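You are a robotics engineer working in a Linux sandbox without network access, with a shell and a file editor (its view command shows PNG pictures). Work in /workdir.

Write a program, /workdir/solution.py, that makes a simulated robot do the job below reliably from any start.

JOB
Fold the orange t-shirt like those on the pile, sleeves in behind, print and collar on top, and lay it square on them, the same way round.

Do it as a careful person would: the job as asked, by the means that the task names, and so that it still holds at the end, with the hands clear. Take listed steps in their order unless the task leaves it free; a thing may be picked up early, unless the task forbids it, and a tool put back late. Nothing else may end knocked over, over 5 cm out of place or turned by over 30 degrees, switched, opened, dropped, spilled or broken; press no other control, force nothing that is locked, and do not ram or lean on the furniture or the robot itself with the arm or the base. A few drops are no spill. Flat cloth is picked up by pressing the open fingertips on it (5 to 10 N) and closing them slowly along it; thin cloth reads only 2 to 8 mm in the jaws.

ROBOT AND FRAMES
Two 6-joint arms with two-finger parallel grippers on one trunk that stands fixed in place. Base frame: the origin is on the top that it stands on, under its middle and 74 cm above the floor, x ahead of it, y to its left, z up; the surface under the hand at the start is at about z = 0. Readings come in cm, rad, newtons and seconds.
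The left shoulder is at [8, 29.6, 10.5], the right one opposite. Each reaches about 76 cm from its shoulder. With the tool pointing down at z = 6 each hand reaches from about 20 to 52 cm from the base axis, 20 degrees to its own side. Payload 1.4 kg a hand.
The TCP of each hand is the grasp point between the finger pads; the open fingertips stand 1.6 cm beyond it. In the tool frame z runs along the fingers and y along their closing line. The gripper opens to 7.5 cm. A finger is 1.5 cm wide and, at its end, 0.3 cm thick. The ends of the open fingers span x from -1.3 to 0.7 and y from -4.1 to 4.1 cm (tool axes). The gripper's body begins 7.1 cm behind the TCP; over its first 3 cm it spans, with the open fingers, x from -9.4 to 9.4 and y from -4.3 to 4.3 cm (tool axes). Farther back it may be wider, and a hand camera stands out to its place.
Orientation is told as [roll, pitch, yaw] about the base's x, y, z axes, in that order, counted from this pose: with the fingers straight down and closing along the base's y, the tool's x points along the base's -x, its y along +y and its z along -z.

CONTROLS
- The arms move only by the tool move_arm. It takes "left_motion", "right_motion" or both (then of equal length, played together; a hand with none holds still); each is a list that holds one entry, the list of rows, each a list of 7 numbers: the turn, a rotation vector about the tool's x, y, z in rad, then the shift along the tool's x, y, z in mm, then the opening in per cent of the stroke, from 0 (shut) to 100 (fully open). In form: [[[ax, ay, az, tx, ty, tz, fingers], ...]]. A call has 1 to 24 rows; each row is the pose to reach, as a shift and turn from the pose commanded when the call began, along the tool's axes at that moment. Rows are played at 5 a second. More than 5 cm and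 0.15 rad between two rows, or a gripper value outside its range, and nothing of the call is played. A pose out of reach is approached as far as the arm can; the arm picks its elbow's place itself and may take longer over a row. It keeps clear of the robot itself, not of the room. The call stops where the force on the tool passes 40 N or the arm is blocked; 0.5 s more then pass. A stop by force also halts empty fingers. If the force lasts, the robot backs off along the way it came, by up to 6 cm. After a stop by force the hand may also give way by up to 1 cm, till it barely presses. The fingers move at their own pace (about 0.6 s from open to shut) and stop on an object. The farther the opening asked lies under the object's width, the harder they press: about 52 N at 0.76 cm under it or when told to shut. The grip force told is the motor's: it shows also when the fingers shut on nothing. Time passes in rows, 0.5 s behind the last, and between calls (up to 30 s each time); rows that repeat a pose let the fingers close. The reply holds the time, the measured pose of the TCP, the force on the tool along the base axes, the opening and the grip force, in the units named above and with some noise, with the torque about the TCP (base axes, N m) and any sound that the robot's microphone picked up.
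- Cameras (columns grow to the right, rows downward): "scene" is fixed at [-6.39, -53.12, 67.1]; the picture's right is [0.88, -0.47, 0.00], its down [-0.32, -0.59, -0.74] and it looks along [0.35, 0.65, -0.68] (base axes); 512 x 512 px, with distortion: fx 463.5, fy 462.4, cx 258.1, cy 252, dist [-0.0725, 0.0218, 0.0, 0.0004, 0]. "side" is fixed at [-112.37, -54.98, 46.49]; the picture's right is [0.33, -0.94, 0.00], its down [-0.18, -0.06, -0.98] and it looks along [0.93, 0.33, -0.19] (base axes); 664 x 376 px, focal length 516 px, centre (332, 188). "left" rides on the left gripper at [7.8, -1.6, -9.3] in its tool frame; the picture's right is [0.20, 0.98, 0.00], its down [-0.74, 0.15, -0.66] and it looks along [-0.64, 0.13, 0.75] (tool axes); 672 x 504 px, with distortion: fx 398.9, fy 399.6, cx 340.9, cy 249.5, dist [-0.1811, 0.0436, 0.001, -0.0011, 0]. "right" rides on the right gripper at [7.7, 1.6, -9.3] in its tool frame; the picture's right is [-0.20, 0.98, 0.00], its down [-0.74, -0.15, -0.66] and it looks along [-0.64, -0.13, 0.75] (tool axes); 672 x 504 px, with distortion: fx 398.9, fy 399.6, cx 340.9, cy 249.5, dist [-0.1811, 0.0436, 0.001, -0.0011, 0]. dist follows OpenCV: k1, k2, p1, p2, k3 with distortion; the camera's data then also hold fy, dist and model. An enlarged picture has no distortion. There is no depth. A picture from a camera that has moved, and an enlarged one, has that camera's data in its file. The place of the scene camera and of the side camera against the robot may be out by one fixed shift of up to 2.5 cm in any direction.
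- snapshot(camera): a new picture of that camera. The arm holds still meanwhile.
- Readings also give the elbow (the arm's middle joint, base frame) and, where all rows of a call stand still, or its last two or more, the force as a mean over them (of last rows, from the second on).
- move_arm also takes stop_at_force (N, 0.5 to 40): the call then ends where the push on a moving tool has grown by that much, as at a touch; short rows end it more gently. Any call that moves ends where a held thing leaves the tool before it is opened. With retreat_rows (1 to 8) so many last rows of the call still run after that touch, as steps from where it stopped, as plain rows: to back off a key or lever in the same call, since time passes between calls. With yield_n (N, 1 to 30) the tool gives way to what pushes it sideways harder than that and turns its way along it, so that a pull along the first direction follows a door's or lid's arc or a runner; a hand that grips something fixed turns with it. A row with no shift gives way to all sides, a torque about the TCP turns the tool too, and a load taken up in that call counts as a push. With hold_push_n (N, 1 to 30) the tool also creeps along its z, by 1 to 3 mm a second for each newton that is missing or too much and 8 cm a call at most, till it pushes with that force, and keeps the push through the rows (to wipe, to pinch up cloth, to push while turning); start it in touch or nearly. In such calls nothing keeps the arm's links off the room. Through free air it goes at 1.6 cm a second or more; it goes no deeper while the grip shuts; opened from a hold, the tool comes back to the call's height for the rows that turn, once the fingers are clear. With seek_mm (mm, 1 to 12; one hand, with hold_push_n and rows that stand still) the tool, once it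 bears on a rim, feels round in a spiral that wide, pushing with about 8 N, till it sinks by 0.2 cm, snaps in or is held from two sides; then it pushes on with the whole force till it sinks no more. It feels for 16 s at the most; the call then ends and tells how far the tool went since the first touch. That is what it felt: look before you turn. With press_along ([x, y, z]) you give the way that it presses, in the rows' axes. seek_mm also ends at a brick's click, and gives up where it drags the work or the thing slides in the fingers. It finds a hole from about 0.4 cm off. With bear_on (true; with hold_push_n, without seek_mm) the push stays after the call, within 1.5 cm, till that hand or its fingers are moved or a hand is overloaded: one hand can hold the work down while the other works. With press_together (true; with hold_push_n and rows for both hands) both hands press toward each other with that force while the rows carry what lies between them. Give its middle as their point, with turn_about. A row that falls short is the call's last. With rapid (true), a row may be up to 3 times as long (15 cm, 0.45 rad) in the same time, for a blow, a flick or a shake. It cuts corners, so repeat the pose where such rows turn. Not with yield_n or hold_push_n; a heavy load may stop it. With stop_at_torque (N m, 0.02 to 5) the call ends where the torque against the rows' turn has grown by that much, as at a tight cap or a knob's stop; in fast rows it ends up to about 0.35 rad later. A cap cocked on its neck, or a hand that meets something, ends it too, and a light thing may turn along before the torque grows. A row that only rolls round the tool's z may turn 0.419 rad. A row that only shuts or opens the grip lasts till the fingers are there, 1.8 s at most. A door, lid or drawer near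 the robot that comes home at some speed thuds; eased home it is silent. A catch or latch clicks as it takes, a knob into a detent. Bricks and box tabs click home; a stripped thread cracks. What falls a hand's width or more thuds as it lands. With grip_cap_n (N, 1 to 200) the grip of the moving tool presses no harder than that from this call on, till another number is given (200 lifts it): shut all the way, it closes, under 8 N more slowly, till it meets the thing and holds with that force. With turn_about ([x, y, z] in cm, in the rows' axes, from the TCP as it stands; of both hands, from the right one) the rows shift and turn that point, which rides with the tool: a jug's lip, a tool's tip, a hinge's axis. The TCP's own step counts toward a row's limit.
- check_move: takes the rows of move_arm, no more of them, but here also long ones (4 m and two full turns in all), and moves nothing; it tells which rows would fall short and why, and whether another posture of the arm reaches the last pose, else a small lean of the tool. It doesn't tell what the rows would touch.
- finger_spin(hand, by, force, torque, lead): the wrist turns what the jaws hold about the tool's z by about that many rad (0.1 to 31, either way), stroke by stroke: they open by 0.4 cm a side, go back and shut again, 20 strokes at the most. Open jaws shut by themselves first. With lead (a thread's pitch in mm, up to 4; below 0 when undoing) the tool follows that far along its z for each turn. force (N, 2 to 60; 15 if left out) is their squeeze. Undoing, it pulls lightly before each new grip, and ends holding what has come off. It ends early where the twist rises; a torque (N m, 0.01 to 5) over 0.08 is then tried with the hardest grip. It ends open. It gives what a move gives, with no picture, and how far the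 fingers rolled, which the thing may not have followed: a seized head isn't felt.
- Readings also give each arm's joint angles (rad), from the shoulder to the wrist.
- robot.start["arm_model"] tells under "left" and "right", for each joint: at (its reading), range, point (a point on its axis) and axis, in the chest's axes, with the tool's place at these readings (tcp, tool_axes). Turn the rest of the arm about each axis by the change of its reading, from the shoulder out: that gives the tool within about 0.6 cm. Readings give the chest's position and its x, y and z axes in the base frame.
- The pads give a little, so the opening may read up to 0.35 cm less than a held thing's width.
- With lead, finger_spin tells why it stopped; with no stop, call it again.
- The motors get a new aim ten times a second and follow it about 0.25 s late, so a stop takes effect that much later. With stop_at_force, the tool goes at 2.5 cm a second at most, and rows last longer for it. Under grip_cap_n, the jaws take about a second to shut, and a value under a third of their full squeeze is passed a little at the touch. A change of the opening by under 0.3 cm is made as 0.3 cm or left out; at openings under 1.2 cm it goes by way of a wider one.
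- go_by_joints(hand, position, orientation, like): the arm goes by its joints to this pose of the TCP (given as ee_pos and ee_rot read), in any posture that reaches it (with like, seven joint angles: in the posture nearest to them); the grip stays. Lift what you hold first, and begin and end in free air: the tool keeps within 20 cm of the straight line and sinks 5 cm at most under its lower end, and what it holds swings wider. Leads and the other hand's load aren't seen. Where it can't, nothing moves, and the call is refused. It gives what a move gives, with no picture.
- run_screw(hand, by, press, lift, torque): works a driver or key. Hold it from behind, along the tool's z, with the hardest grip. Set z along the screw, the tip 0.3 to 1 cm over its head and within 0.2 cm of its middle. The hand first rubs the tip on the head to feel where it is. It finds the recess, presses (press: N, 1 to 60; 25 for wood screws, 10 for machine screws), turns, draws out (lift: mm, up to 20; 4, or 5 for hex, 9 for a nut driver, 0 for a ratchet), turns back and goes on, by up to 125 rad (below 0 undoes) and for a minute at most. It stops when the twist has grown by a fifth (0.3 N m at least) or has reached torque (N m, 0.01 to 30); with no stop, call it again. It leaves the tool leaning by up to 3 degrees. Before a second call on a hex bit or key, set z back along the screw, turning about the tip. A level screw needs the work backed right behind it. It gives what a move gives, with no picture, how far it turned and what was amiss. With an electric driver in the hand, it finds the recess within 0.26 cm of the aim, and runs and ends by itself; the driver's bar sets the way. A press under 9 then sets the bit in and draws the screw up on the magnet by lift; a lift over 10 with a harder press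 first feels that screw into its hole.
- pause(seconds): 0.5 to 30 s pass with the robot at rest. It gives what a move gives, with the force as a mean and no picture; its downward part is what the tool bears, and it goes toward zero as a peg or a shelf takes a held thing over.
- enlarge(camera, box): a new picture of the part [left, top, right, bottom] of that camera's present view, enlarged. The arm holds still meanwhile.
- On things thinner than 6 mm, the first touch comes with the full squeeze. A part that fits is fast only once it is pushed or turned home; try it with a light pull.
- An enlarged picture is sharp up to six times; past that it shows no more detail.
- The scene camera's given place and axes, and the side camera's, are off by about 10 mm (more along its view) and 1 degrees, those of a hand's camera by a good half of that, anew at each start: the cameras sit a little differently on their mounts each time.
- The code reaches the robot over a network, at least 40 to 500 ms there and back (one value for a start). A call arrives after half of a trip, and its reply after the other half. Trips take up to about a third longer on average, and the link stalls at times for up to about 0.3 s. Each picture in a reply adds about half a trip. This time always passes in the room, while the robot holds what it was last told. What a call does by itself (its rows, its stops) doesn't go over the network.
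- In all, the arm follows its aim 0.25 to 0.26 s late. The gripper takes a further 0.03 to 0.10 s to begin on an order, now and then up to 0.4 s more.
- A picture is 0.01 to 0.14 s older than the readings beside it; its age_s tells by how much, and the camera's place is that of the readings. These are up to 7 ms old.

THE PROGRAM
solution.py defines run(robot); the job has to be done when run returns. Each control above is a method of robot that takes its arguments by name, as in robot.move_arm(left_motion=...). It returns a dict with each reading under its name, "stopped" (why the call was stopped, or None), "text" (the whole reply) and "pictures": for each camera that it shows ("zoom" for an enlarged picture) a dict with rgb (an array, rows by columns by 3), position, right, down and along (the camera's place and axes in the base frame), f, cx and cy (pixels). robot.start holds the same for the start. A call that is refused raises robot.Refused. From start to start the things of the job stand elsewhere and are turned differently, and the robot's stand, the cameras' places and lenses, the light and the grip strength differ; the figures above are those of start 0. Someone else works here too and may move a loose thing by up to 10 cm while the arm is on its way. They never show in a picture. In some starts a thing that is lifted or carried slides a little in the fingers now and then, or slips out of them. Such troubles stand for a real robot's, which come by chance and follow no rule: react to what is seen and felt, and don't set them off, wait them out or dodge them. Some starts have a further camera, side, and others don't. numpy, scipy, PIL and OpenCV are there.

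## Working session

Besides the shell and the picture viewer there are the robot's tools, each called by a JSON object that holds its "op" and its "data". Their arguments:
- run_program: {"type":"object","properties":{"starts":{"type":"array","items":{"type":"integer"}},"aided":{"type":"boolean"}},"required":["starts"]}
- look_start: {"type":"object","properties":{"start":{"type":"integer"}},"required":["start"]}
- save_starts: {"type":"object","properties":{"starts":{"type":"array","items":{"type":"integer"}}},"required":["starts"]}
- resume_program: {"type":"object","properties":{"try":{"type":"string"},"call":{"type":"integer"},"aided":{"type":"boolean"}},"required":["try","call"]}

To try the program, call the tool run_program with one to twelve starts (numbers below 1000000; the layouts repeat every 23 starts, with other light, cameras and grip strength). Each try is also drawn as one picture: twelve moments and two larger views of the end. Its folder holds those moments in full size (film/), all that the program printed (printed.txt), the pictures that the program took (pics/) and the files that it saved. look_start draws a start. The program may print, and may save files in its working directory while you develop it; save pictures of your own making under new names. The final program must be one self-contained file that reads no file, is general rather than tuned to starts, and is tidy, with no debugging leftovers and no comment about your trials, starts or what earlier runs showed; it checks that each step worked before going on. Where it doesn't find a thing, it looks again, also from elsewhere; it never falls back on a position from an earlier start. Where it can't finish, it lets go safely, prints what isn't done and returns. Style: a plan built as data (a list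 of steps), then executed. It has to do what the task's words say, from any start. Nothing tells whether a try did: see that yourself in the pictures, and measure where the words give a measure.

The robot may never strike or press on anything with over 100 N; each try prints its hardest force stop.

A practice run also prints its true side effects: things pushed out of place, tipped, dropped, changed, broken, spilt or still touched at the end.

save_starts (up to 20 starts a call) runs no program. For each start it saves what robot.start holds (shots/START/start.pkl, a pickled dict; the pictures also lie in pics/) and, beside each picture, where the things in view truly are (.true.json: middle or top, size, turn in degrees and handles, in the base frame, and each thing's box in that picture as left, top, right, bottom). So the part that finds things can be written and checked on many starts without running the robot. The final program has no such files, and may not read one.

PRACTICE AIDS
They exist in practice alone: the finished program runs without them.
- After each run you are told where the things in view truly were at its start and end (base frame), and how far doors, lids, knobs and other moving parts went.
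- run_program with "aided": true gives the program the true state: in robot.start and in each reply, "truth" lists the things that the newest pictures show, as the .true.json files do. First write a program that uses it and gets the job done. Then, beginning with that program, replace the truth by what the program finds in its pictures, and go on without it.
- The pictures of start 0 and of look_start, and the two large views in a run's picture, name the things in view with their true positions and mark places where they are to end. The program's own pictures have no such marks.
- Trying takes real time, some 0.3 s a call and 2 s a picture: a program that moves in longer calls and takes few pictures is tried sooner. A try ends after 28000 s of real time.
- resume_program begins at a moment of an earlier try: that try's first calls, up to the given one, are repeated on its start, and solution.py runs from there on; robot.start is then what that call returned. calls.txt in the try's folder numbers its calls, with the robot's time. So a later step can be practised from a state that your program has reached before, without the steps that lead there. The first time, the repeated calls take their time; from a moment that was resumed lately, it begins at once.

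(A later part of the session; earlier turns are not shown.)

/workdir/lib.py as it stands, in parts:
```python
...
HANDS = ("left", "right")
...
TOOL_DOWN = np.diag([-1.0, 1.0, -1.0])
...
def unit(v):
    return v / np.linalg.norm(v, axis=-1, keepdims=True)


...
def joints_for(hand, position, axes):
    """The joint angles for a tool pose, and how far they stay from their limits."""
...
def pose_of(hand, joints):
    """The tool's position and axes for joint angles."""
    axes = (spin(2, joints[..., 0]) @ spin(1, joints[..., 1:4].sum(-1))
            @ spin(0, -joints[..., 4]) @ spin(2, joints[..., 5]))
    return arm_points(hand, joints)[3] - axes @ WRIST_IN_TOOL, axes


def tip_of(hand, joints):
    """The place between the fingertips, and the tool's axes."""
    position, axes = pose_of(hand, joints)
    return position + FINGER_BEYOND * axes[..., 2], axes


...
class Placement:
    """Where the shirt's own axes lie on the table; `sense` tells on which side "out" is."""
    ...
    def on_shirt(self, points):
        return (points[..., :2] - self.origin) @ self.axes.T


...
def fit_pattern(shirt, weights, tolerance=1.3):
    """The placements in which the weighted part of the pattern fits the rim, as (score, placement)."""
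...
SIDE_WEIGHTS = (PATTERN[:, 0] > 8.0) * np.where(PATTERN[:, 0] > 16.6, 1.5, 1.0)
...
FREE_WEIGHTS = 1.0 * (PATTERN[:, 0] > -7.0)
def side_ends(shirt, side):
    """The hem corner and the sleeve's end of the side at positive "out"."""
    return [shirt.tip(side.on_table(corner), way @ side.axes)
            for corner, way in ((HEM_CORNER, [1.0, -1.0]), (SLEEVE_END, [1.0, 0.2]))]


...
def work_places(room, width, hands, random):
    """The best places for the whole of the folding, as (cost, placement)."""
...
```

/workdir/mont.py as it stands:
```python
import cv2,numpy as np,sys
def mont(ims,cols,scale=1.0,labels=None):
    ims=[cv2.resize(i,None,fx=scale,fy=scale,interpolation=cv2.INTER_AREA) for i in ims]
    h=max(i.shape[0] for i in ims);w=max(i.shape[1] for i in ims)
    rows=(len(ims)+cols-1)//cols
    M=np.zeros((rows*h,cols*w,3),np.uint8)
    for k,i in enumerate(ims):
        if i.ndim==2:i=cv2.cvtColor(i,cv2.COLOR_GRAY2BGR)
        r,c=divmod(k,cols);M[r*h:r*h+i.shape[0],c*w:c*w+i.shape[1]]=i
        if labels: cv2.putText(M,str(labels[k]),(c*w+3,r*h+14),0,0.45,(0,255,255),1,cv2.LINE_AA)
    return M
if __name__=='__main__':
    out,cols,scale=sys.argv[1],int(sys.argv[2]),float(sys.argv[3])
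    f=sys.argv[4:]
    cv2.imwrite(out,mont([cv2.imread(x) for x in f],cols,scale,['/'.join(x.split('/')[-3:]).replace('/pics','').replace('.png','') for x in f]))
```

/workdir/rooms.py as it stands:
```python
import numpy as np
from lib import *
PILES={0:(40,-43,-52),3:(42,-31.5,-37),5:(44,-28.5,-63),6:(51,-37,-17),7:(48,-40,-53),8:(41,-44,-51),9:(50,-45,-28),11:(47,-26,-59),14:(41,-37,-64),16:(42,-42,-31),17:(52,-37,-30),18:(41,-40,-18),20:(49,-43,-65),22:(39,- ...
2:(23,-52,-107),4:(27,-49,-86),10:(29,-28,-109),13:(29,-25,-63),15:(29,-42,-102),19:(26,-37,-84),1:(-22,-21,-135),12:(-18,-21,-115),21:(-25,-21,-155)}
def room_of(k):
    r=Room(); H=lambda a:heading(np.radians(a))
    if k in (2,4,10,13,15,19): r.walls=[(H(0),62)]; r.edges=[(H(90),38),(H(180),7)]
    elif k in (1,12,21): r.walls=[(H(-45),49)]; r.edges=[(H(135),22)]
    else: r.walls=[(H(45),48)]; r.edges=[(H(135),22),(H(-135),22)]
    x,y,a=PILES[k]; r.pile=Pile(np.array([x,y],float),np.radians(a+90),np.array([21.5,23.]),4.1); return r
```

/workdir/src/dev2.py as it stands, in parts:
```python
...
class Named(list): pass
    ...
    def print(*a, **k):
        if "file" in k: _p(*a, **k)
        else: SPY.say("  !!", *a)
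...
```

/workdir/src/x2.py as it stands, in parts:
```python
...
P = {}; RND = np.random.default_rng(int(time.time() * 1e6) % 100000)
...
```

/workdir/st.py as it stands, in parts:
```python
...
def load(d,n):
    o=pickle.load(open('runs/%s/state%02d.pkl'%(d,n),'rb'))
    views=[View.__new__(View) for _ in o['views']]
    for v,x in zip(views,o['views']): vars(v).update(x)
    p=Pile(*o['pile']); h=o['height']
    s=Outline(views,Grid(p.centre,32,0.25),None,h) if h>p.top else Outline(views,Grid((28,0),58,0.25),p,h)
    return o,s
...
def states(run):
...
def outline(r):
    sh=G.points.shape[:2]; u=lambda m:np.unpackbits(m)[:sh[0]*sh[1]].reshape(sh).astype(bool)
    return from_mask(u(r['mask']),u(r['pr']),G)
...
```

View /workdir/v/m.png

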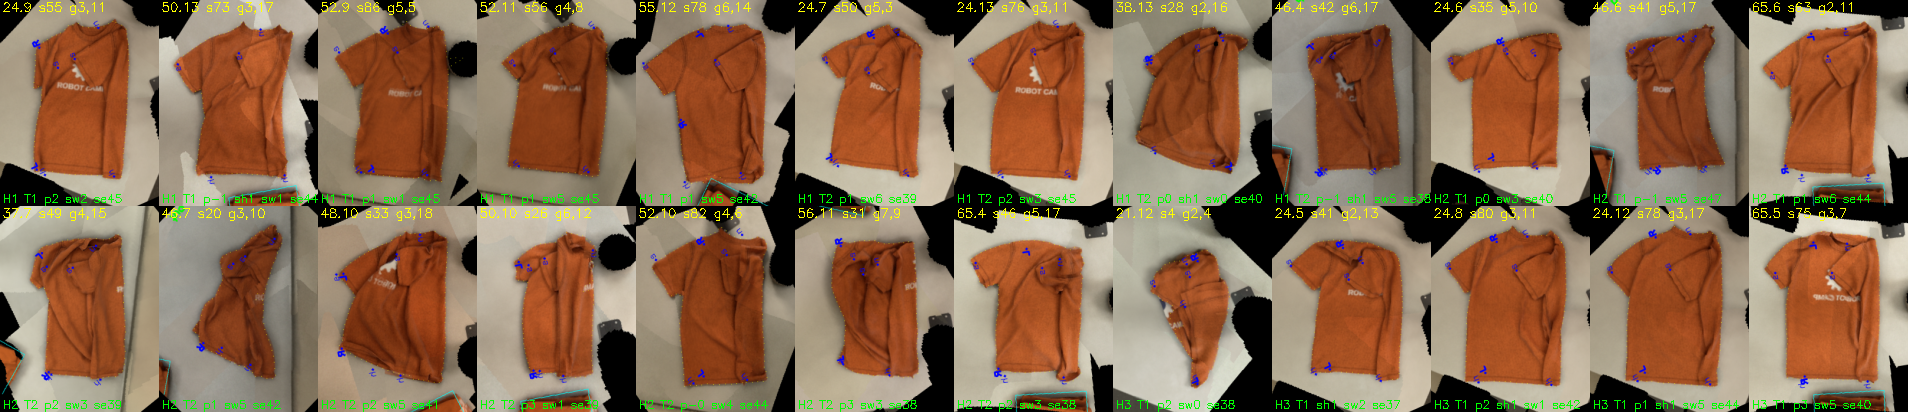

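```bash
cd /workdir && rm -f v/m.png; python3 mont.py v/m.png 4 1.15 runs/036_start55/top12.png runs/036_start50/top13.png runs/036_start24/top09.png runs/036_start52/top09.png runs/036_start65/top05.png runs/036_start24/top08.png runs/036_start24/top12.png runs/036_start52/top11.png; cat > t27.py <<'E'
from st import *
R=states('036')
for r in R:
    b=r['by']
    if not b or 'P' not in b or b['broke']: continue
    s=outline(r); sc,side=fit_pattern(s,FREE_WEIGHTS)[0]
    if sc<0.54: continue
    shape=Placement(side.origin,side.collar,-side.sense); q=shape.on_shirt(s.rim); P=b['P']
    K=np.array(r['truth']['own_corners'])[:,:2]
    print(r['d'][9:],r['n'],'f%d H%d T%d'%(P['flip'],P['Hem'],P['Top']),'%.2f'%sc,np.array([q[(abs(q[:,1]-u)<1),0].max(initial=-9) for u in (3,8,15,22,29,36,41)]),'neck',shape.on_shirt(np.array(r['truth']['neck'])),*shape.on_shirt(K),r['truth']['top_z'])
print(R[-1]['truth'],R[-1]['piles'])
E
python3 t27.py; ls runs/036_start*/hang*
```

```text
24 8 f1 H3 T1 0.81 [12.7 12.5 12.  12.2 12.4 11.8 11.2] neck [-0.9 45.1] [10.2  0.7] [-11.9  -0.4] [-23.6  33.4] [-3.2 34.6] 3.4
24 9 f1 H1 T1 0.55 [10.5 10.4 10.2  9.8  9.4  8.9  8.2] neck [-1.6 45.6] [-12.8  -0.8] [8.1 1.1] [-7.7 35.4] [-12.5  32.1] 3.6
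24 11 f0 H1 T1 0.72 [11.1 10.9 11.5 12.1 12.6 12.9 12.5] neck [-1.1 45.5] [-13.6   0.4] [11.1  1.9] [ 7.1 34.1] [-23.   30.6] 3.0
24 12 f1 H3 T1 0.78 [11.8 11.7 11.7 11.6 11.3 10.5 10.1] neck [-0.1 46.1] [9.7 0.9] [-12.4   0.1] [-23.   32.5] [-5.4 34.8] 3.2
24 13 f1 H1 T2 0.77 [10.1 10.6 10.6 10.5 10.1  9.8  9.1] neck [ 0.9 46.4] [-12.8  -0.4] [7.4 1.1] [-5.5 37.8] [-24.3  33.5] 3.4
48 13 f0 H3 T1 0.69 [ 7.6  8.8 10.5 10.9 12.3 13.1 13. ] neck [-1.2 42.8] [-18.1   7.4] [1.4 1.8] [ 1.2 34.5] [-27.   37.4] 3.8
50 12 f0 H3 T2 0.64 [ 5.8  5.7  6.7  7.7  9.4 11.6 15.2] neck [-0.7 45.1] [2.9 1.3] [-12.3   1.4] [-25.4  34.2] [ 9.3 29.9] 4.1
50 13 f1 H1 T1 0.74 [10.4  9.9  8.6  8.   8.   9.1  9.8] neck [ 0.1 45.8] [-12.4  -0.1] [10.   1.8] [-6.  38.1] [-24.5  33.7] 3.6
52 8 f1 H3 T2 0.86 [9.2 9.6 9.2 8.2 7.4 7.1 7.8] neck [ 2.  45.6] [1.8 4.7] [-14.5   0.4] [-24.5  37.9] [-7.  38.2] 3.9
52 9 f1 H1 T1 0.87 [ 9.9 10.3 10.6 10.2  9.7 11.7  8.2] neck [ 2.1 46.9] [-14.6   0.8] [5.6 1.7] [-6.6 38.2] [-24.4  36.7] 3.3
52 10 f1 H2 T2 0.83 [9.4 8.7 8.4 8.2 8.1 8.4 9.2] neck [ 1.8 45.8] [3.4 1.5] [-13.    0.5] [-24.5  38. ] [-3.1 39.6] 4.5
52 11 f1 H1 T1 0.56 [11.9 11.3 11.1 10.6  9.6  8.5  7.6] neck [ 2.3 46.8] [-12.6   1.2] [8.6 3.2] [-7.9 37. ] [-19.3  31.2] 3.4
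55 11 f0 H1 T1 0.69 [10.4 11.  11.4 12.6 12.8 12.1 11.1] neck [-1.1 46.2] [8.3 1.3] [-18.8   6.2] [-25.9  36.1] [-0.3 32.1] 3.1
55 12 f1 H1 T1 0.78 [ 8.3  8.5  9.5 10.6 11.4 11.8 12. ] neck [ 1.3 46.2] [-16.4   0.1] [0.8 1.2] [-3.7 36.3] [-25.5  37.4] 3.2
55 14 f1 H3 T2 0.79 [ 9.9  9.6  9.9 10.2 10.1 10.1  9.6] neck [ 0.7 46.7] [-0.4  0.6] [-16.5   0.8] [-26.   36.8] [-3.8 36.9] 3.4
65 5 f1 H3 T1 0.75 [12.  11.6 11.4 11.1 10.7 10.2  9.4] neck [-0.1 42.4] [8.9 0.8] [-11.1  -0.2] [-21.3  32.1] [-4.1 33.2] 4.4
65 6 f1 H2 T1 0.64 [9.  8.5 8.9 9.3 9.4 9.6 9.6] neck [ 0.  45.5] [-13.5   0.8] [6.8 0.8] [-5.4 37. ] [-22.6  32. ] 3.5
65 9 f0 H1 T1 0.62 [ 7.6  8.6  9.   9.1  9.2  9.9 10.2] neck [ 1.3 45.7] [-13.7   2.8] [9.2 1.6] [ 3.6 36.2] [-24.7  34.5] 3.5
runs/036_start21/hang13.png
runs/036_start24/hang06.png
runs/036_start24/hang12.png
runs/036_start36/hang06.png
runs/036_start36/hang10.png
runs/036_start37/hang12.png
runs/036_start38/hang05.png
runs/036_start38/hang08.png
runs/036_start46/hang06.png
runs/036_start48/hang05.png
runs/036_start50/hang13.png
runs/036_start52/hang05.png
runs/036_start52/hang09.png
runs/036_start52/hang10.png
runs/036_start52/hang11.png
runs/036_start55/hang12.png
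runs/036_start55/hang14.png
runs/036_start56/hang11.png
runs/036_start65/hang04.png
runs/036_start65/hang05.png
runs/036_start65/hang07.png
runs/036_start65/hang09.png
runs/036_start65/hang11.pngTraceback (most recent call last):
  File "/workdir/t27.py", line 11, in <module>
    print(R[-1]['truth'],R[-1]['piles'])
                         ~~~~~^^^^^^^^^
KeyError: 'piles'
```

View /workdir/v/m.png

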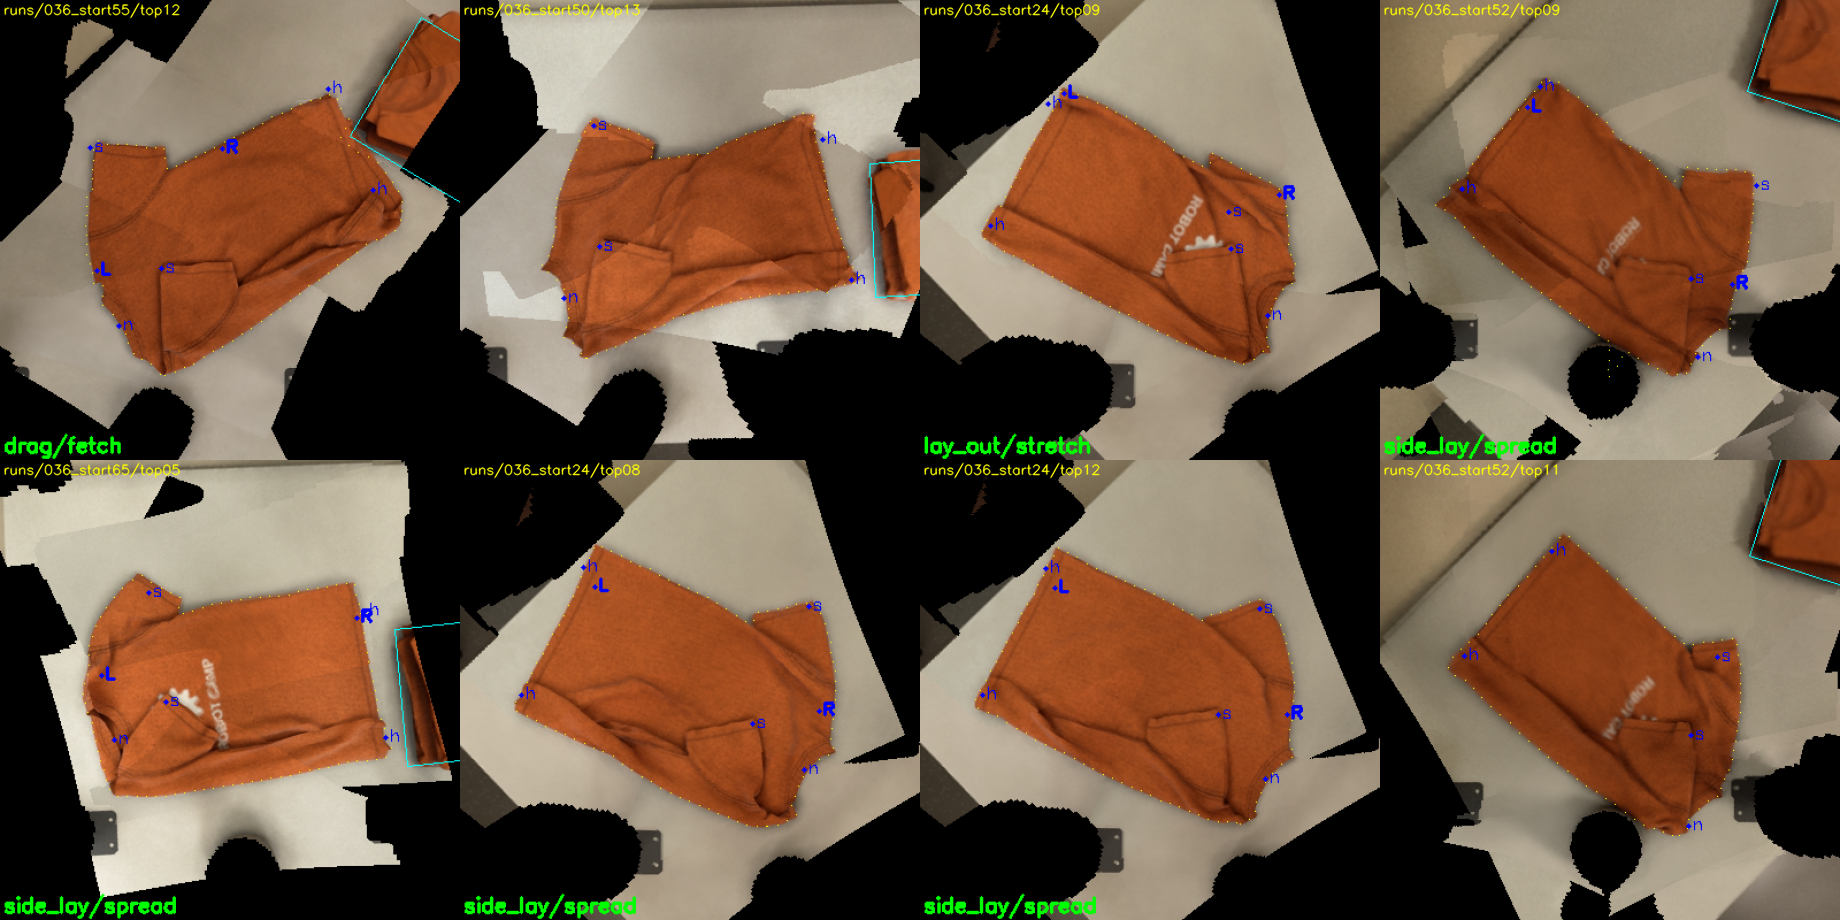

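```bash
cd /workdir && cat src/x1.py | head -24; cat > t28.py <<'E'
from st import *
import sys
def along_rim(shirt, start, other, distance):
    i, j = (np.linalg.norm(shirt.rim - p, axis=1).argmin() for p in (start, other)); n = len(shirt.rim)
    walk = np.roll(shirt.rim, -i, 0)[::-1 if (j - i) % n < n / 2 else 1]
    return walk[np.argmax(np.linalg.norm(walk - start, axis=1) > distance)]
for run in sys.argv[1:]:
    out=[]
    for r in states(run):
        s=outline(r); K=np.array(r['truth']['own_corners'])[:,:2]; F=[]
        for sc,side in fit_pattern(s,SIDE_WEIGHTS)[:3]:
            c,t=side_ends(s,side); e=[along_rim(s,c,t,5.5),along_rim(s,t,c,17.0)]
            which=[k for k,(i,j) in enumerate(((0,3),(1,2))) if np.linalg.norm(K[i]-c)<8 and np.linalg.norm(K[j]-t)<5]
            F.append(dict(sc=sc,side=(side.origin,side.collar,side.sense),c=c,t=t,e=e,seen=np.linalg.norm(e[0]-e[1]),which=which[0] if which else -1,neck=np.linalg.norm(side.on_shirt(np.array(r['truth']['neck']))-[0,45.5])))
        out.append(dict(d=r['d'],n=r['n'],F=F,by=r['by'],next=r['next'],K=K,area=s.area,pr=s.print_area))
    pickle.dump(out,open('cache/fits_%s.pkl'%run,'wb'))
E
export OMP_NUM_THREADS=1; (python3 t28.py 035 & python3 t28.py 036 034; wait); cat > t29.py <<'E'
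import pickle,numpy as np
for run in ('035','036'):
    R=pickle.load(open('cache/fits_%s.pkl'%run,'rb')); T=[]
    for a,b in zip(R,R[1:]):
        m=b['by']
        if not m or 'P' not in m or m['broke'] or a['d']!=b['d']: continue
        g=list(m['grips'].values()); held=int(np.linalg.norm(a['K'][:2]-g[0],axis=1).argmin())
        f=lambda r,w:next(((round(100*x['sc']),round(x['seen']),round(x['neck'])) for x in r['F'] if x['which']==w),(0,0,0))
        T.append((f(a,held),f(b,1-held),m['P'],b['d'][9:],b['n']))
    if run=='036':
        for t in sorted(T,key=lambda t:(t[2]['Top'],t[2]['seen'])): print(t[3],t[4],'H%dT%df%d se%d'%(t[2]['Hem'],t[2]['Top'],t[2]['flip'],t[2]['seen']),*t[0],'->',*t[1],end=' | ')
    else:
        A=np.array([[*t[0],*t[1]] for t in T]); print(T[0][2])
        for lo,hi in ((0,1),(1,55),(55,66),(66,100)):
            B=A[(A[:,0]>=lo)&(A[:,0]<hi)]; print(lo,len(B),'sc>=55',(B[:,3]>=55).mean().round(2),'sc>=66',(B[:,3]>=66).mean().round(2),[((B[:,3]>=55)&(B[:,4]>=k)).mean().round(2) for k in (36,38,40,42)])
        for k in T[0][2]:
            v=np.array([t[2][k] for t in T]); y=(A[:,3]>=55)&(A[:,4]>=39); q=np.argsort(v); print(k,[(v[i].mean().round(1),y[i].mean().round(2)) for i in np.array_split(q,3)])
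E
python3 t29.py | sed 's/np.float64//g'
```

```text
# ---- experiment: side lay parameters
P = {}; RND = np.random.default_rng(int(time.time() * 1e6) % 100000)
def side_lay(shirt, ends, goal, width):
    corner, sleeve = ends.values()
    line, out, fold, grips = unit(sleeve - corner), goal.axes[0], width / 2, {}
    turn = wrap(bearing((SLEEVE_END - HEM_CORNER) @ goal.axes) - bearing(line))
    a, b, t, w, v = P["hang"], P["fold"], P["tilt"], P["sweep"], P["speed"]
    for (hand, end), held, sign in zip(ends.items(), (15.5, 24.3), (-1, 1)):
        path = [stop(end + BITE * shirt.inward(end), 10, give=3, speed=18)]
        rows = [(-27, 1.57, 7, 5.0, a, t, 0.0, 4.0, 25)]
        if P["shake"]: rows += [(-27, 1.57, x, 5.0 + z, a, t, 0.0, 4.0, 40) for x, z in ((14, 2), (5, -1), (14, 2), (5, -1), (9, 0))]
        rows += [(-27, 1.57, -0.5 - w, 2.5, a, t, -0.2, 1.5, 12), (-22, 1.50, -0.6 * w, 0.0, a, t, -0.2, 0.8, v), (-10, 1.36, -0.2 * w, 0.0, a, 0.5 * t, -0.3, 1.0, v),
                 (2, 1.03, 0, 0.5, (a + b) / 2, 0, -0.4, 0.8, v), (fold, 1.0, 0, 0.8, b, 0, -0.3, 0.6, 12), (fold, 1.57, 0, 0.3, b, 0, 0.1, 0.5, 14), (fold, np.pi, 1.2, 1.2, b, 0, 0.8, 0.3, 12)]
        for foot, slope, shift, lift, span, tilt, lean, give, speed in rows:
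            span = np.sqrt(span ** 2 + 8.8 ** 2 - (8.8 - tilt) ** 2)
            place = goal.on_table([foot + shift + (held - foot) * np.cos(slope), 18.4 + sign * span / 2])
            path.append(stop(place, lift - sign * tilt / 2 + 0.4 * max(tilt, 0) + (held - foot) * np.sin(slope), turn, lean * out, give, speed))
        grips[hand] = Grip(end, shirt.inward(end) - sign * line, path, 3.0, 0.5)
    return [grips]
side_lay = named(side_lay)
def perform(arms, move):
    pinch(arms, move); r = move.route
    if JOB.doing[:8] == "side_lay":
{'hang': 27.5, 'fold': 32.7, 'tilt': 0.6, 'shake': 1.0, 'sweep': 3.9, 'speed': 20.6, 'wait': 1.0}
0 36 sc>=55 0.31 sc>=66 0.06 [(0.31), (0.28), (0.17), (0.06)]
1 45 sc>=55 0.16 sc>=66 0.09 [(0.16), (0.16), (0.13), (0.02)]
55 20 sc>=55 0.35 sc>=66 0.1 [(0.35), (0.35), (0.3), (0.15)]
66 9 sc>=55 0.11 sc>=66 0.0 [(0.11), (0.11), (0.11), (0.11)]
hang [((28.1), (0.16)), ((30.3), (0.22)), ((32.6), (0.22))]
fold [((30.6), (0.24)), ((32.1), (0.16)), ((33.5), (0.19))]
tilt [((-0.5), (0.16)), ((2.2), (0.22)), ((5.7), (0.22))]
shake [((0.0), (0.16)), ((0.1), (0.24)), ((1.0), (0.19))]
sweep [((0.4), (0.19)), ((3.1), (0.16)), ((5.9), (0.25))]
speed [((14.7), (0.3)), ((18.3), (0.11)), ((22.1), (0.19))]
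wait [((0.0), (0.22)), ((0.7), (0.11)), ((1.0), (0.28))]
21 5 H2T1f1 se22 0 0 0 -> 0 0 0 | 50 6 H2T1f1 se22 0 0 0 -> 0 0 0 | 50 4 H3T1f1 se26 0 0 0 -> 0 0 0 | 48 3 H3T1f1 se27 0 0 0 -> 0 0 0 | 37 2 H1T1f0 se29 0 0 0 -> 38 36 12 | 52 5 H1T1f1 se32 42 33 17 -> 45 36 15 | 38 5 H2T1f1 se34 0 0 0 -> 0 0 0 | 37 6 H3T1f0 se35 61 36 18 -> 38 39 3 | 52 6 H2T1f1 se35 45 36 15 -> 0 0 0 | 36 10 H3T1f1 se36 0 0 0 -> 0 0 0 | 21 13 H3T1f1 se36 46 38 15 -> 0 0 0 | 24 5 H3T1f1 se37 70 37 20 -> 68 41 10 | 55 11 H1T1f0 se37 0 0 0 -> 74 44 0 | 21 12 H3T1f1 se37 53 38 15 -> 0 0 0 | 48 13 H3T1f0 se40 68 40 7 -> 78 44 3 | 65 11 H3T1f0 se40 66 40 2 -> 48 41 2 | 24 6 H2T1f1 se40 68 41 10 -> 53 39 5 | 65 5 H3T1f1 se40 74 40 8 -> 75 44 3 | 24 8 H3T1f1 se42 67 42 5 -> 77 45 1 | 65 9 H1T1f0 se42 64 41 1 -> 61 40 1 | 55 12 H1T1f1 se42 74 44 0 -> 87 46 1 | 50 13 H1T1f1 se43 76 43 1 -> 78 43 1 | 24 12 H3T1f1 se43 63 44 2 -> 69 44 1 | 65 6 H2T1f1 se44 75 44 3 -> 63 42 2 | 24 11 H1T1f0 se44 82 44 2 -> 63 44 2 | 24 9 H1T1f1 se45 77 45 1 -> 0 0 0 | 52 11 H1T1f1 se45 88 45 2 -> 52 42 4 | 52 9 H1T1f1 se45 92 45 2 -> 86 44 3 | 46 6 H2T1f1 se46 72 46 2 -> 0 0 0 | 65 3 H3T2f0 se17 0 0 0 -> 67 39 9 | 48 5 H3T2f1 se19 0 0 0 -> 0 0 0 | 37 13 H2T2f1 se22 0 0 0 -> 0 0 0 | 56 3 H2T2f0 se28 0 0 0 -> 0 0 0 | 24 4 H3T2f1 se29 0 0 0 -> 70 37 20 | 52 4 H1T2f0 se30 0 0 0 -> 42 33 17 | 46 3 H2T2f1 se31 0 0 0 -> 0 0 0 | 46 14 H1T2f1 se31 0 0 0 -> 0 0 0 | 24 3 H3T2f0 se32 0 0 0 -> 0 0 0 | 38 8 H2T2f1 se33 0 0 0 -> 46 35 10 | 37 4 H2T2f0 se34 0 0 0 -> 0 0 0 | 56 10 H2T2f1 se35 0 0 0 -> 49 37 10 | 56 11 H2T2f1 se37 49 37 10 -> 0 0 0 | 46 4 H1T2f1 se37 66 38 13 -> 0 0 0 | 65 4 H2T2f1 se38 67 39 9 -> 74 40 8 | 24 7 H1T2f1 se38 53 39 5 -> 67 42 5 | 50 12 H3T2f0 se38 48 39 1 -> 76 43 1 | 50 10 H2T2f1 se38 49 41 15 -> 42 42 4 | 37 7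 H2T2f1 se39 38 39 3 -> 58 42 5 | 38 13 H1T2f1 se40 0 0 0 -> 0 0 0 | 52 8 H3T2f1 se40 73 41 3 -> 92 45 2 | 48 10 H2T2f1 se40 71 40 4 -> 0 0 0 | 48 9 H3T2f1 se41 0 0 0 -> 71 40 4 | 46 7 H2T2f1 se41 0 0 0 -> 0 0 0 | 52 7 H3T2f1 se42 63 41 7 -> 0 0 0 | 65 13 H3T2f0 se42 66 42 2 -> 53 44 6 | 65 7 H3T2f1 se42 63 42 2 -> 51 42 2 | 52 10 H2T2f1 se44 86 44 3 -> 88 45 2 | 24 13 H1T2f1 se44 69 44 1 -> 72 44 2 | 55 14 H3T2f1 se45 89 45 1 -> 85 42 1 | 37 12 H1T2f0 se46 0 0 0 -> 0 0 0 | 
```

```bash
cd /workdir && rm -f v/m.png; python3 mont.py v/m.png 12 0.4 $(for n in 00 01 02 03; do ls runs/036_start*/top$n.png; done) $(for n in 00 01 02 03; do ls runs/034_start*/top$n.png; done)
```

```text
(no output)
```

View /workdir/v/m.png

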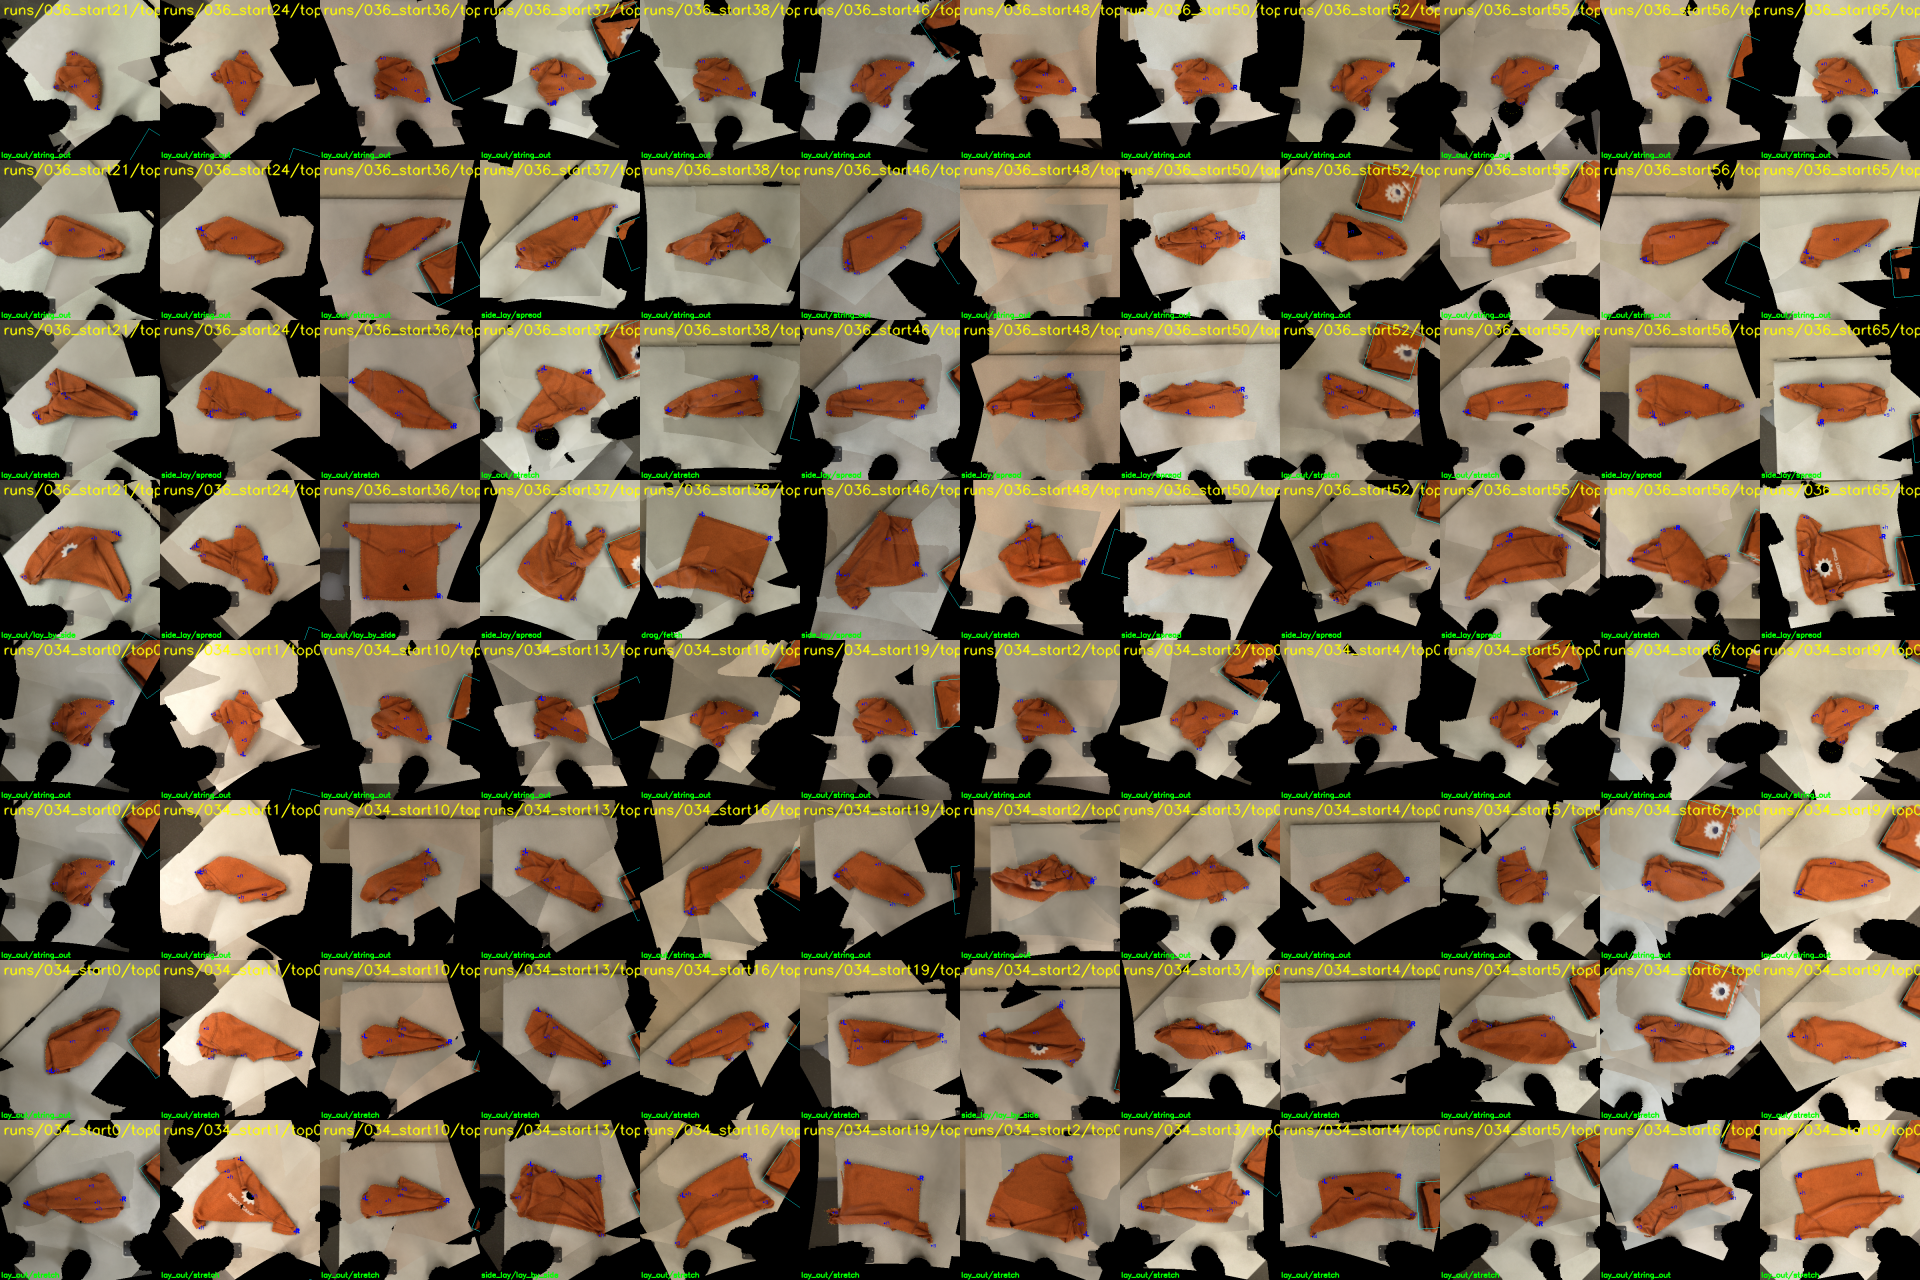

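```bash
cd /workdir && cat > t30.py <<'E'
import pickle,numpy as np,cv2,sys,re,collections
T=collections.defaultdict(list)
for run in sys.argv[2:]:
    R=pickle.load(open('cache/fits_%s.pkl'%run,'rb'))
    for a,b in zip(R,R[1:]):
        m=b['by']
        if not m or m['broke'] or a['d']!=b['d'] or not m['name'].startswith('lay_out') or len(m['grips'])<2: continue
        key=''.join(sorted('aBbA'[d.argmin()] if d.min()<7 else '.' for g in m['grips'].values() for d in [np.linalg.norm(a['K']-g,axis=1)]))
        T[key].append((b['d'],b['n']))
print({k:len(v) for k,v in T.items()}); I=[]
for d,n in sum((T[k] for k in sys.argv[1].split(',')),[])[:40]:
    for k in (n-1,n):
        im=cv2.resize(cv2.imread('runs/%s/top%02d.png'%(d,k)),(190,190),interpolation=cv2.INTER_AREA); cv2.putText(im,'%s.%d'%(d,k),(2,11),0,0.42,(0,255,255),1); I.append(im)
while len(I)%10: I.append(0*I[0])
cv2.imwrite('v/m.png',np.vstack([np.hstack(I[i:i+10]) for i in range(0,len(I),10)]))
E
rm -f v/m.png; python3 t30.py Ba 034 035 036
```

```text
{'.b': 27, 'Bb': 15, '.a': 11, 'Aa': 14, 'ab': 12, '.A': 21, 'Ab': 25, '..': 13, 'AB': 11, '.B': 9, 'Ba': 9}
```

View /workdir/v/m.png

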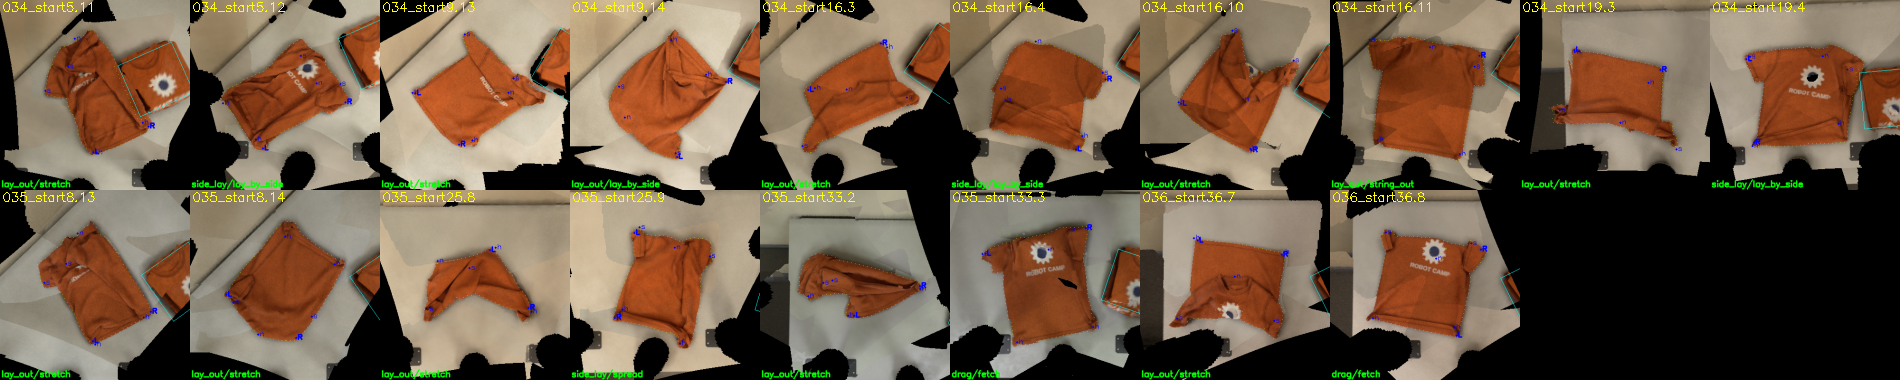

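```bash
cd /workdir && rm -f v/m.png; python3 t30.py ab,AB 034 035 036
```

```text
{'.b': 27, 'Bb': 15, '.a': 11, 'Aa': 14, 'ab': 12, '.A': 21, 'Ab': 25, '..': 13, 'AB': 11, '.B': 9, 'Ba': 9}
```

View /workdir/v/m.png

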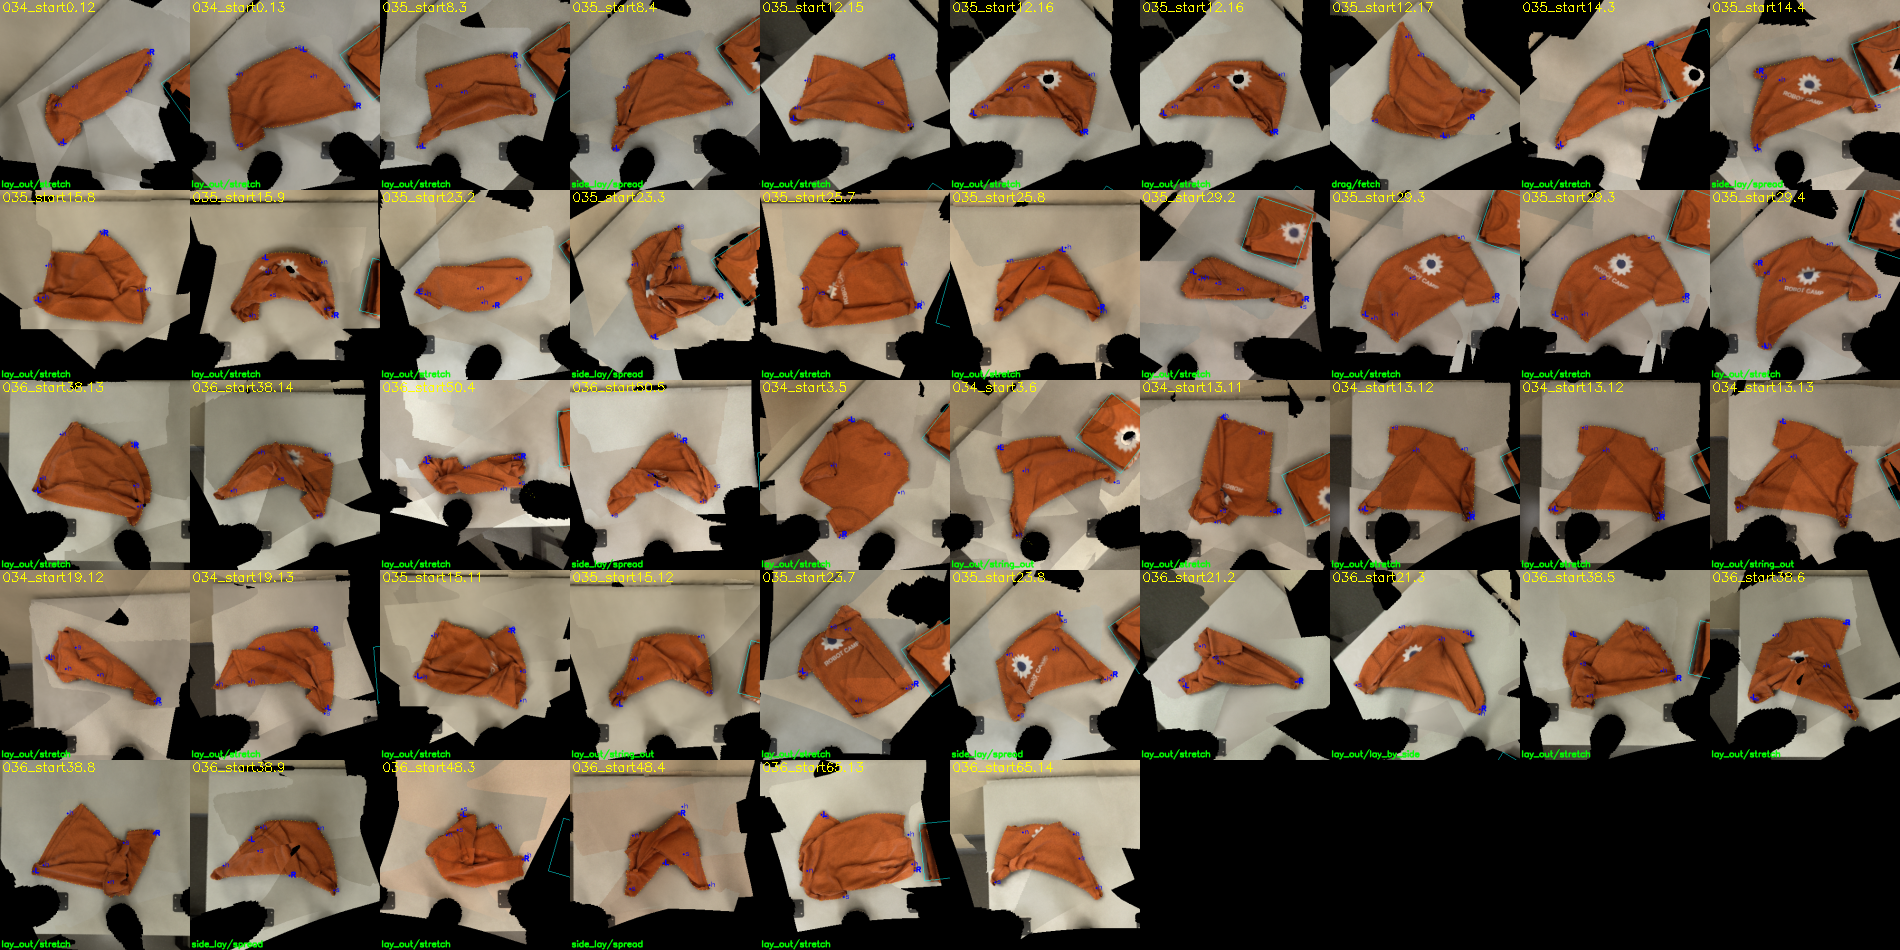

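```bash
cd /workdir && cat > t31.py <<'E'
from st import *
import sys
for d in sorted(glob.glob('runs/036_start*')):
    if not glob.glob(d+'/hang*'): continue
    f=open(d+'/log.pkl','rb'); prev=None
    while True:
        try: name,k,r,tag=pickle.load(f)
        except EOFError: break
        if name=='snapshot' and k['camera']=='scene' and tag=='work':
            c={h:pose_of(h,prev['state']['joints'][h]) for h in HANDS}
            cm={h:prev['state']['command'][h] for h in HANDS}
            o=pickle.load(open(d+'/state01.pkl','rb')); mis=o['arms']['misread']; M={};C={}
            for h in HANDS:
                j=joints_for(h,np.array(prev[h+'_ee_pos']),Rotation.from_euler('xyz',prev[h+'_ee_rot']).as_matrix()@TOOL_DOWN)[0]+mis[h]; M[h]=tip_of(h,j)[0]; C[h]=tip_of(h,prev['state']['joints'][h])[0]
            u=unit(C['left']-C['right'])
            print(d[9:],'span %.1f lag %.1f'%(np.linalg.norm(C['left']-C['right']),np.linalg.norm(C['left']-C['right'])-np.linalg.norm(M['left']-M['right'])),'F %.1f %.1f'%(-u@prev['left_force'],u@prev['right_force']),prev['left_width'],prev['right_width'])
        if name=='move_arm': prev=r
E
python3 t31.py; OMP_NUM_THREADS=1 python3 - <<'E'
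import sys; sys.path.insert(0,'/workdir')
from st import *
import rooms
for k in range(23):
    R=rooms.room_of(k); print(k,R.pile.centre,round(np.degrees(R.pile.collar)),*['| %s %.0f %s %d %d'%(h[1],p[0][0],p[0][1].origin.round(),np.degrees(p[0][1].collar),p[0][1].sense) for h in (HANDS,HANDS[::-1]) for p in [work_places(R,22,h,np.random.default_rng(0))]])
E
```

```text
start21 span 42.1 lag 2.5 F 5.0 1.9 0.37 0.37
start24 span 39.2 lag 1.8 F 0.4 -0.0 0.32 0.68
start24 span 40.4 lag 0.6 F -0.4 -1.8 0.25 0.32
start36 span 38.5 lag 14.4 F 9.9 9.1 0.32 0.12
start36 span 40.6 lag 2.1 F 4.5 -0.9 0.23 0.39
start37 span 40.1 lag -0.3 F 1.8 -1.2 0.27 0.49
start38 span 41.9 lag 1.8 F 1.3 0.6 0.24 0.22
start38 span 38.4 lag 2.8 F 1.4 2.5 0.19 0.24
start46 span 38.3 lag -0.2 F 0.6 0.9 0.24 0.17
start48 span 42.0 lag 10.1 F 5.3 6.1 0.43 0.25
start50 span 38.4 lag 1.0 F -0.3 0.1 0.3 0.3
start52 span 39.0 lag 7.1 F 6.0 5.9 0.45 0.38
start52 span 40.2 lag 1.5 F 0.8 2.7 0.22 0.35
start52 span 38.9 lag 2.1 F -0.4 1.6 0.38 0.29
start52 span 40.3 lag 1.1 F -0.5 2.1 0.43 0.29
start55 span 40.4 lag 1.0 F 0.3 3.0 0.31 0.47
start55 span 42.1 lag 1.7 F 1.5 0.6 0.25 0.25
start56 span 42.4 lag 3.9 F 2.1 1.6 0.27 0.43
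start65 span 40.6 lag 2.3 F 2.9 2.2 0.29 0.4
start65 span 42.7 lag 1.9 F 0.6 -0.5 0.4 0.27
start65 span 38.6 lag 0.4 F 1.9 -0.0 0.19 0.21
start65 span 39.5 lag 0.2 F 0.7 1.2 0.42 0.38
start65 span 41.4 lag 0.3 F -0.3 0.2 0.42 0.44
0 [ 40. -43.] 38 | right 20 [31. 21.] -116 1 | left 10 [ 61. -17.] 137 1
1 [-22. -21.] -45 | right 6 [53. 35.] -109 -1 | left 14 [57. -2.] 136 1
2 [ 23. -52.] -17 | right 7 [29. 35.] -101 1 | left 6 [ 30. -33.] 102 -1
3 [ 42.  -31.5] 53 | right 32 [10. 19.] -67 1 | left 22 [ 11. -20.] 66 -1
4 [ 27. -49.] 4 | right 7 [30. 33.] -102 1 | left 7 [ 30. -33.] 102 -1
5 [ 44.  -28.5] 27 | right 30 [10. 19.] -65 1 | left 26 [ 11. -20.] 63 -1
6 [ 51. -37.] 73 | right 18 [36. 18.] -125 1 | left 21 [ 13. -20.] 68 -1
7 [ 48. -40.] 37 | right 17 [37. 18.] -124 1 | left 16 [ 56. -13.] 133 1
8 [ 41. -44.] 39 | right 19 [36. 18.] -124 1 | left 10 [ 61. -17.] 136 1
9 [ 50. -45.] 62 | right 17 [38. 17.] -125 1 | left 11 [ 42. -32.] 124 -1
10 [ 29. -28.] -19 | right 8 [29. 35.] -100 1 | left 21 [56.  5.] 162 1
11 [ 47. -26.] 31 | right 32 [10. 19.] -65 1 | left 21 [ 11. -20.] 66 -1
12 [-18. -21.] -25 | right 6 [53. 34.] -110 -1 | left 14 [57. -3.] 134 1
13 [ 29. -25.] 27 | right 12 [29. 36.] -102 1 | left 21 [56.  4.] 161 1
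14 [ 41. -37.] 26 | right 21 [12. 17.] -66 1 | left 22 [ 11. -20.] 65 -1
15 [ 29. -42.] -12 | right 7 [30. 35.] -102 1 | left 8 [ 29. -25.] 102 -1
16 [ 42. -42.] 59 | right 21 [12. 16.] -67 1 | left 11 [ 60. -15.] 136 1
17 [ 52. -37.] 60 | right 17 [38. 17.] -126 1 | left 21 [ 51. -19.] 120 1
18 [ 41. -40.] 72 | right 21 [11. 17.] -66 1 | left 14 [ 58. -13.] 137 1
19 [ 26. -37.] 6 | right 7 [29. 35.] -101 1 | left 11 [ 29. -22.] 104 -1
20 [ 49. -43.] 25 | right 17 [38. 17.] -125 1 | left 10 [ 58. -16.] 133 1
21 [-25. -21.] -65 | right 6 [53. 36.] -108 -1 | left 14 [ 38. -18.] 125 -1
22 [ 39. -35.] 47 | right 28 [10. 18.] -63 1 | left 19 [ 61. -13.] 141 1
```

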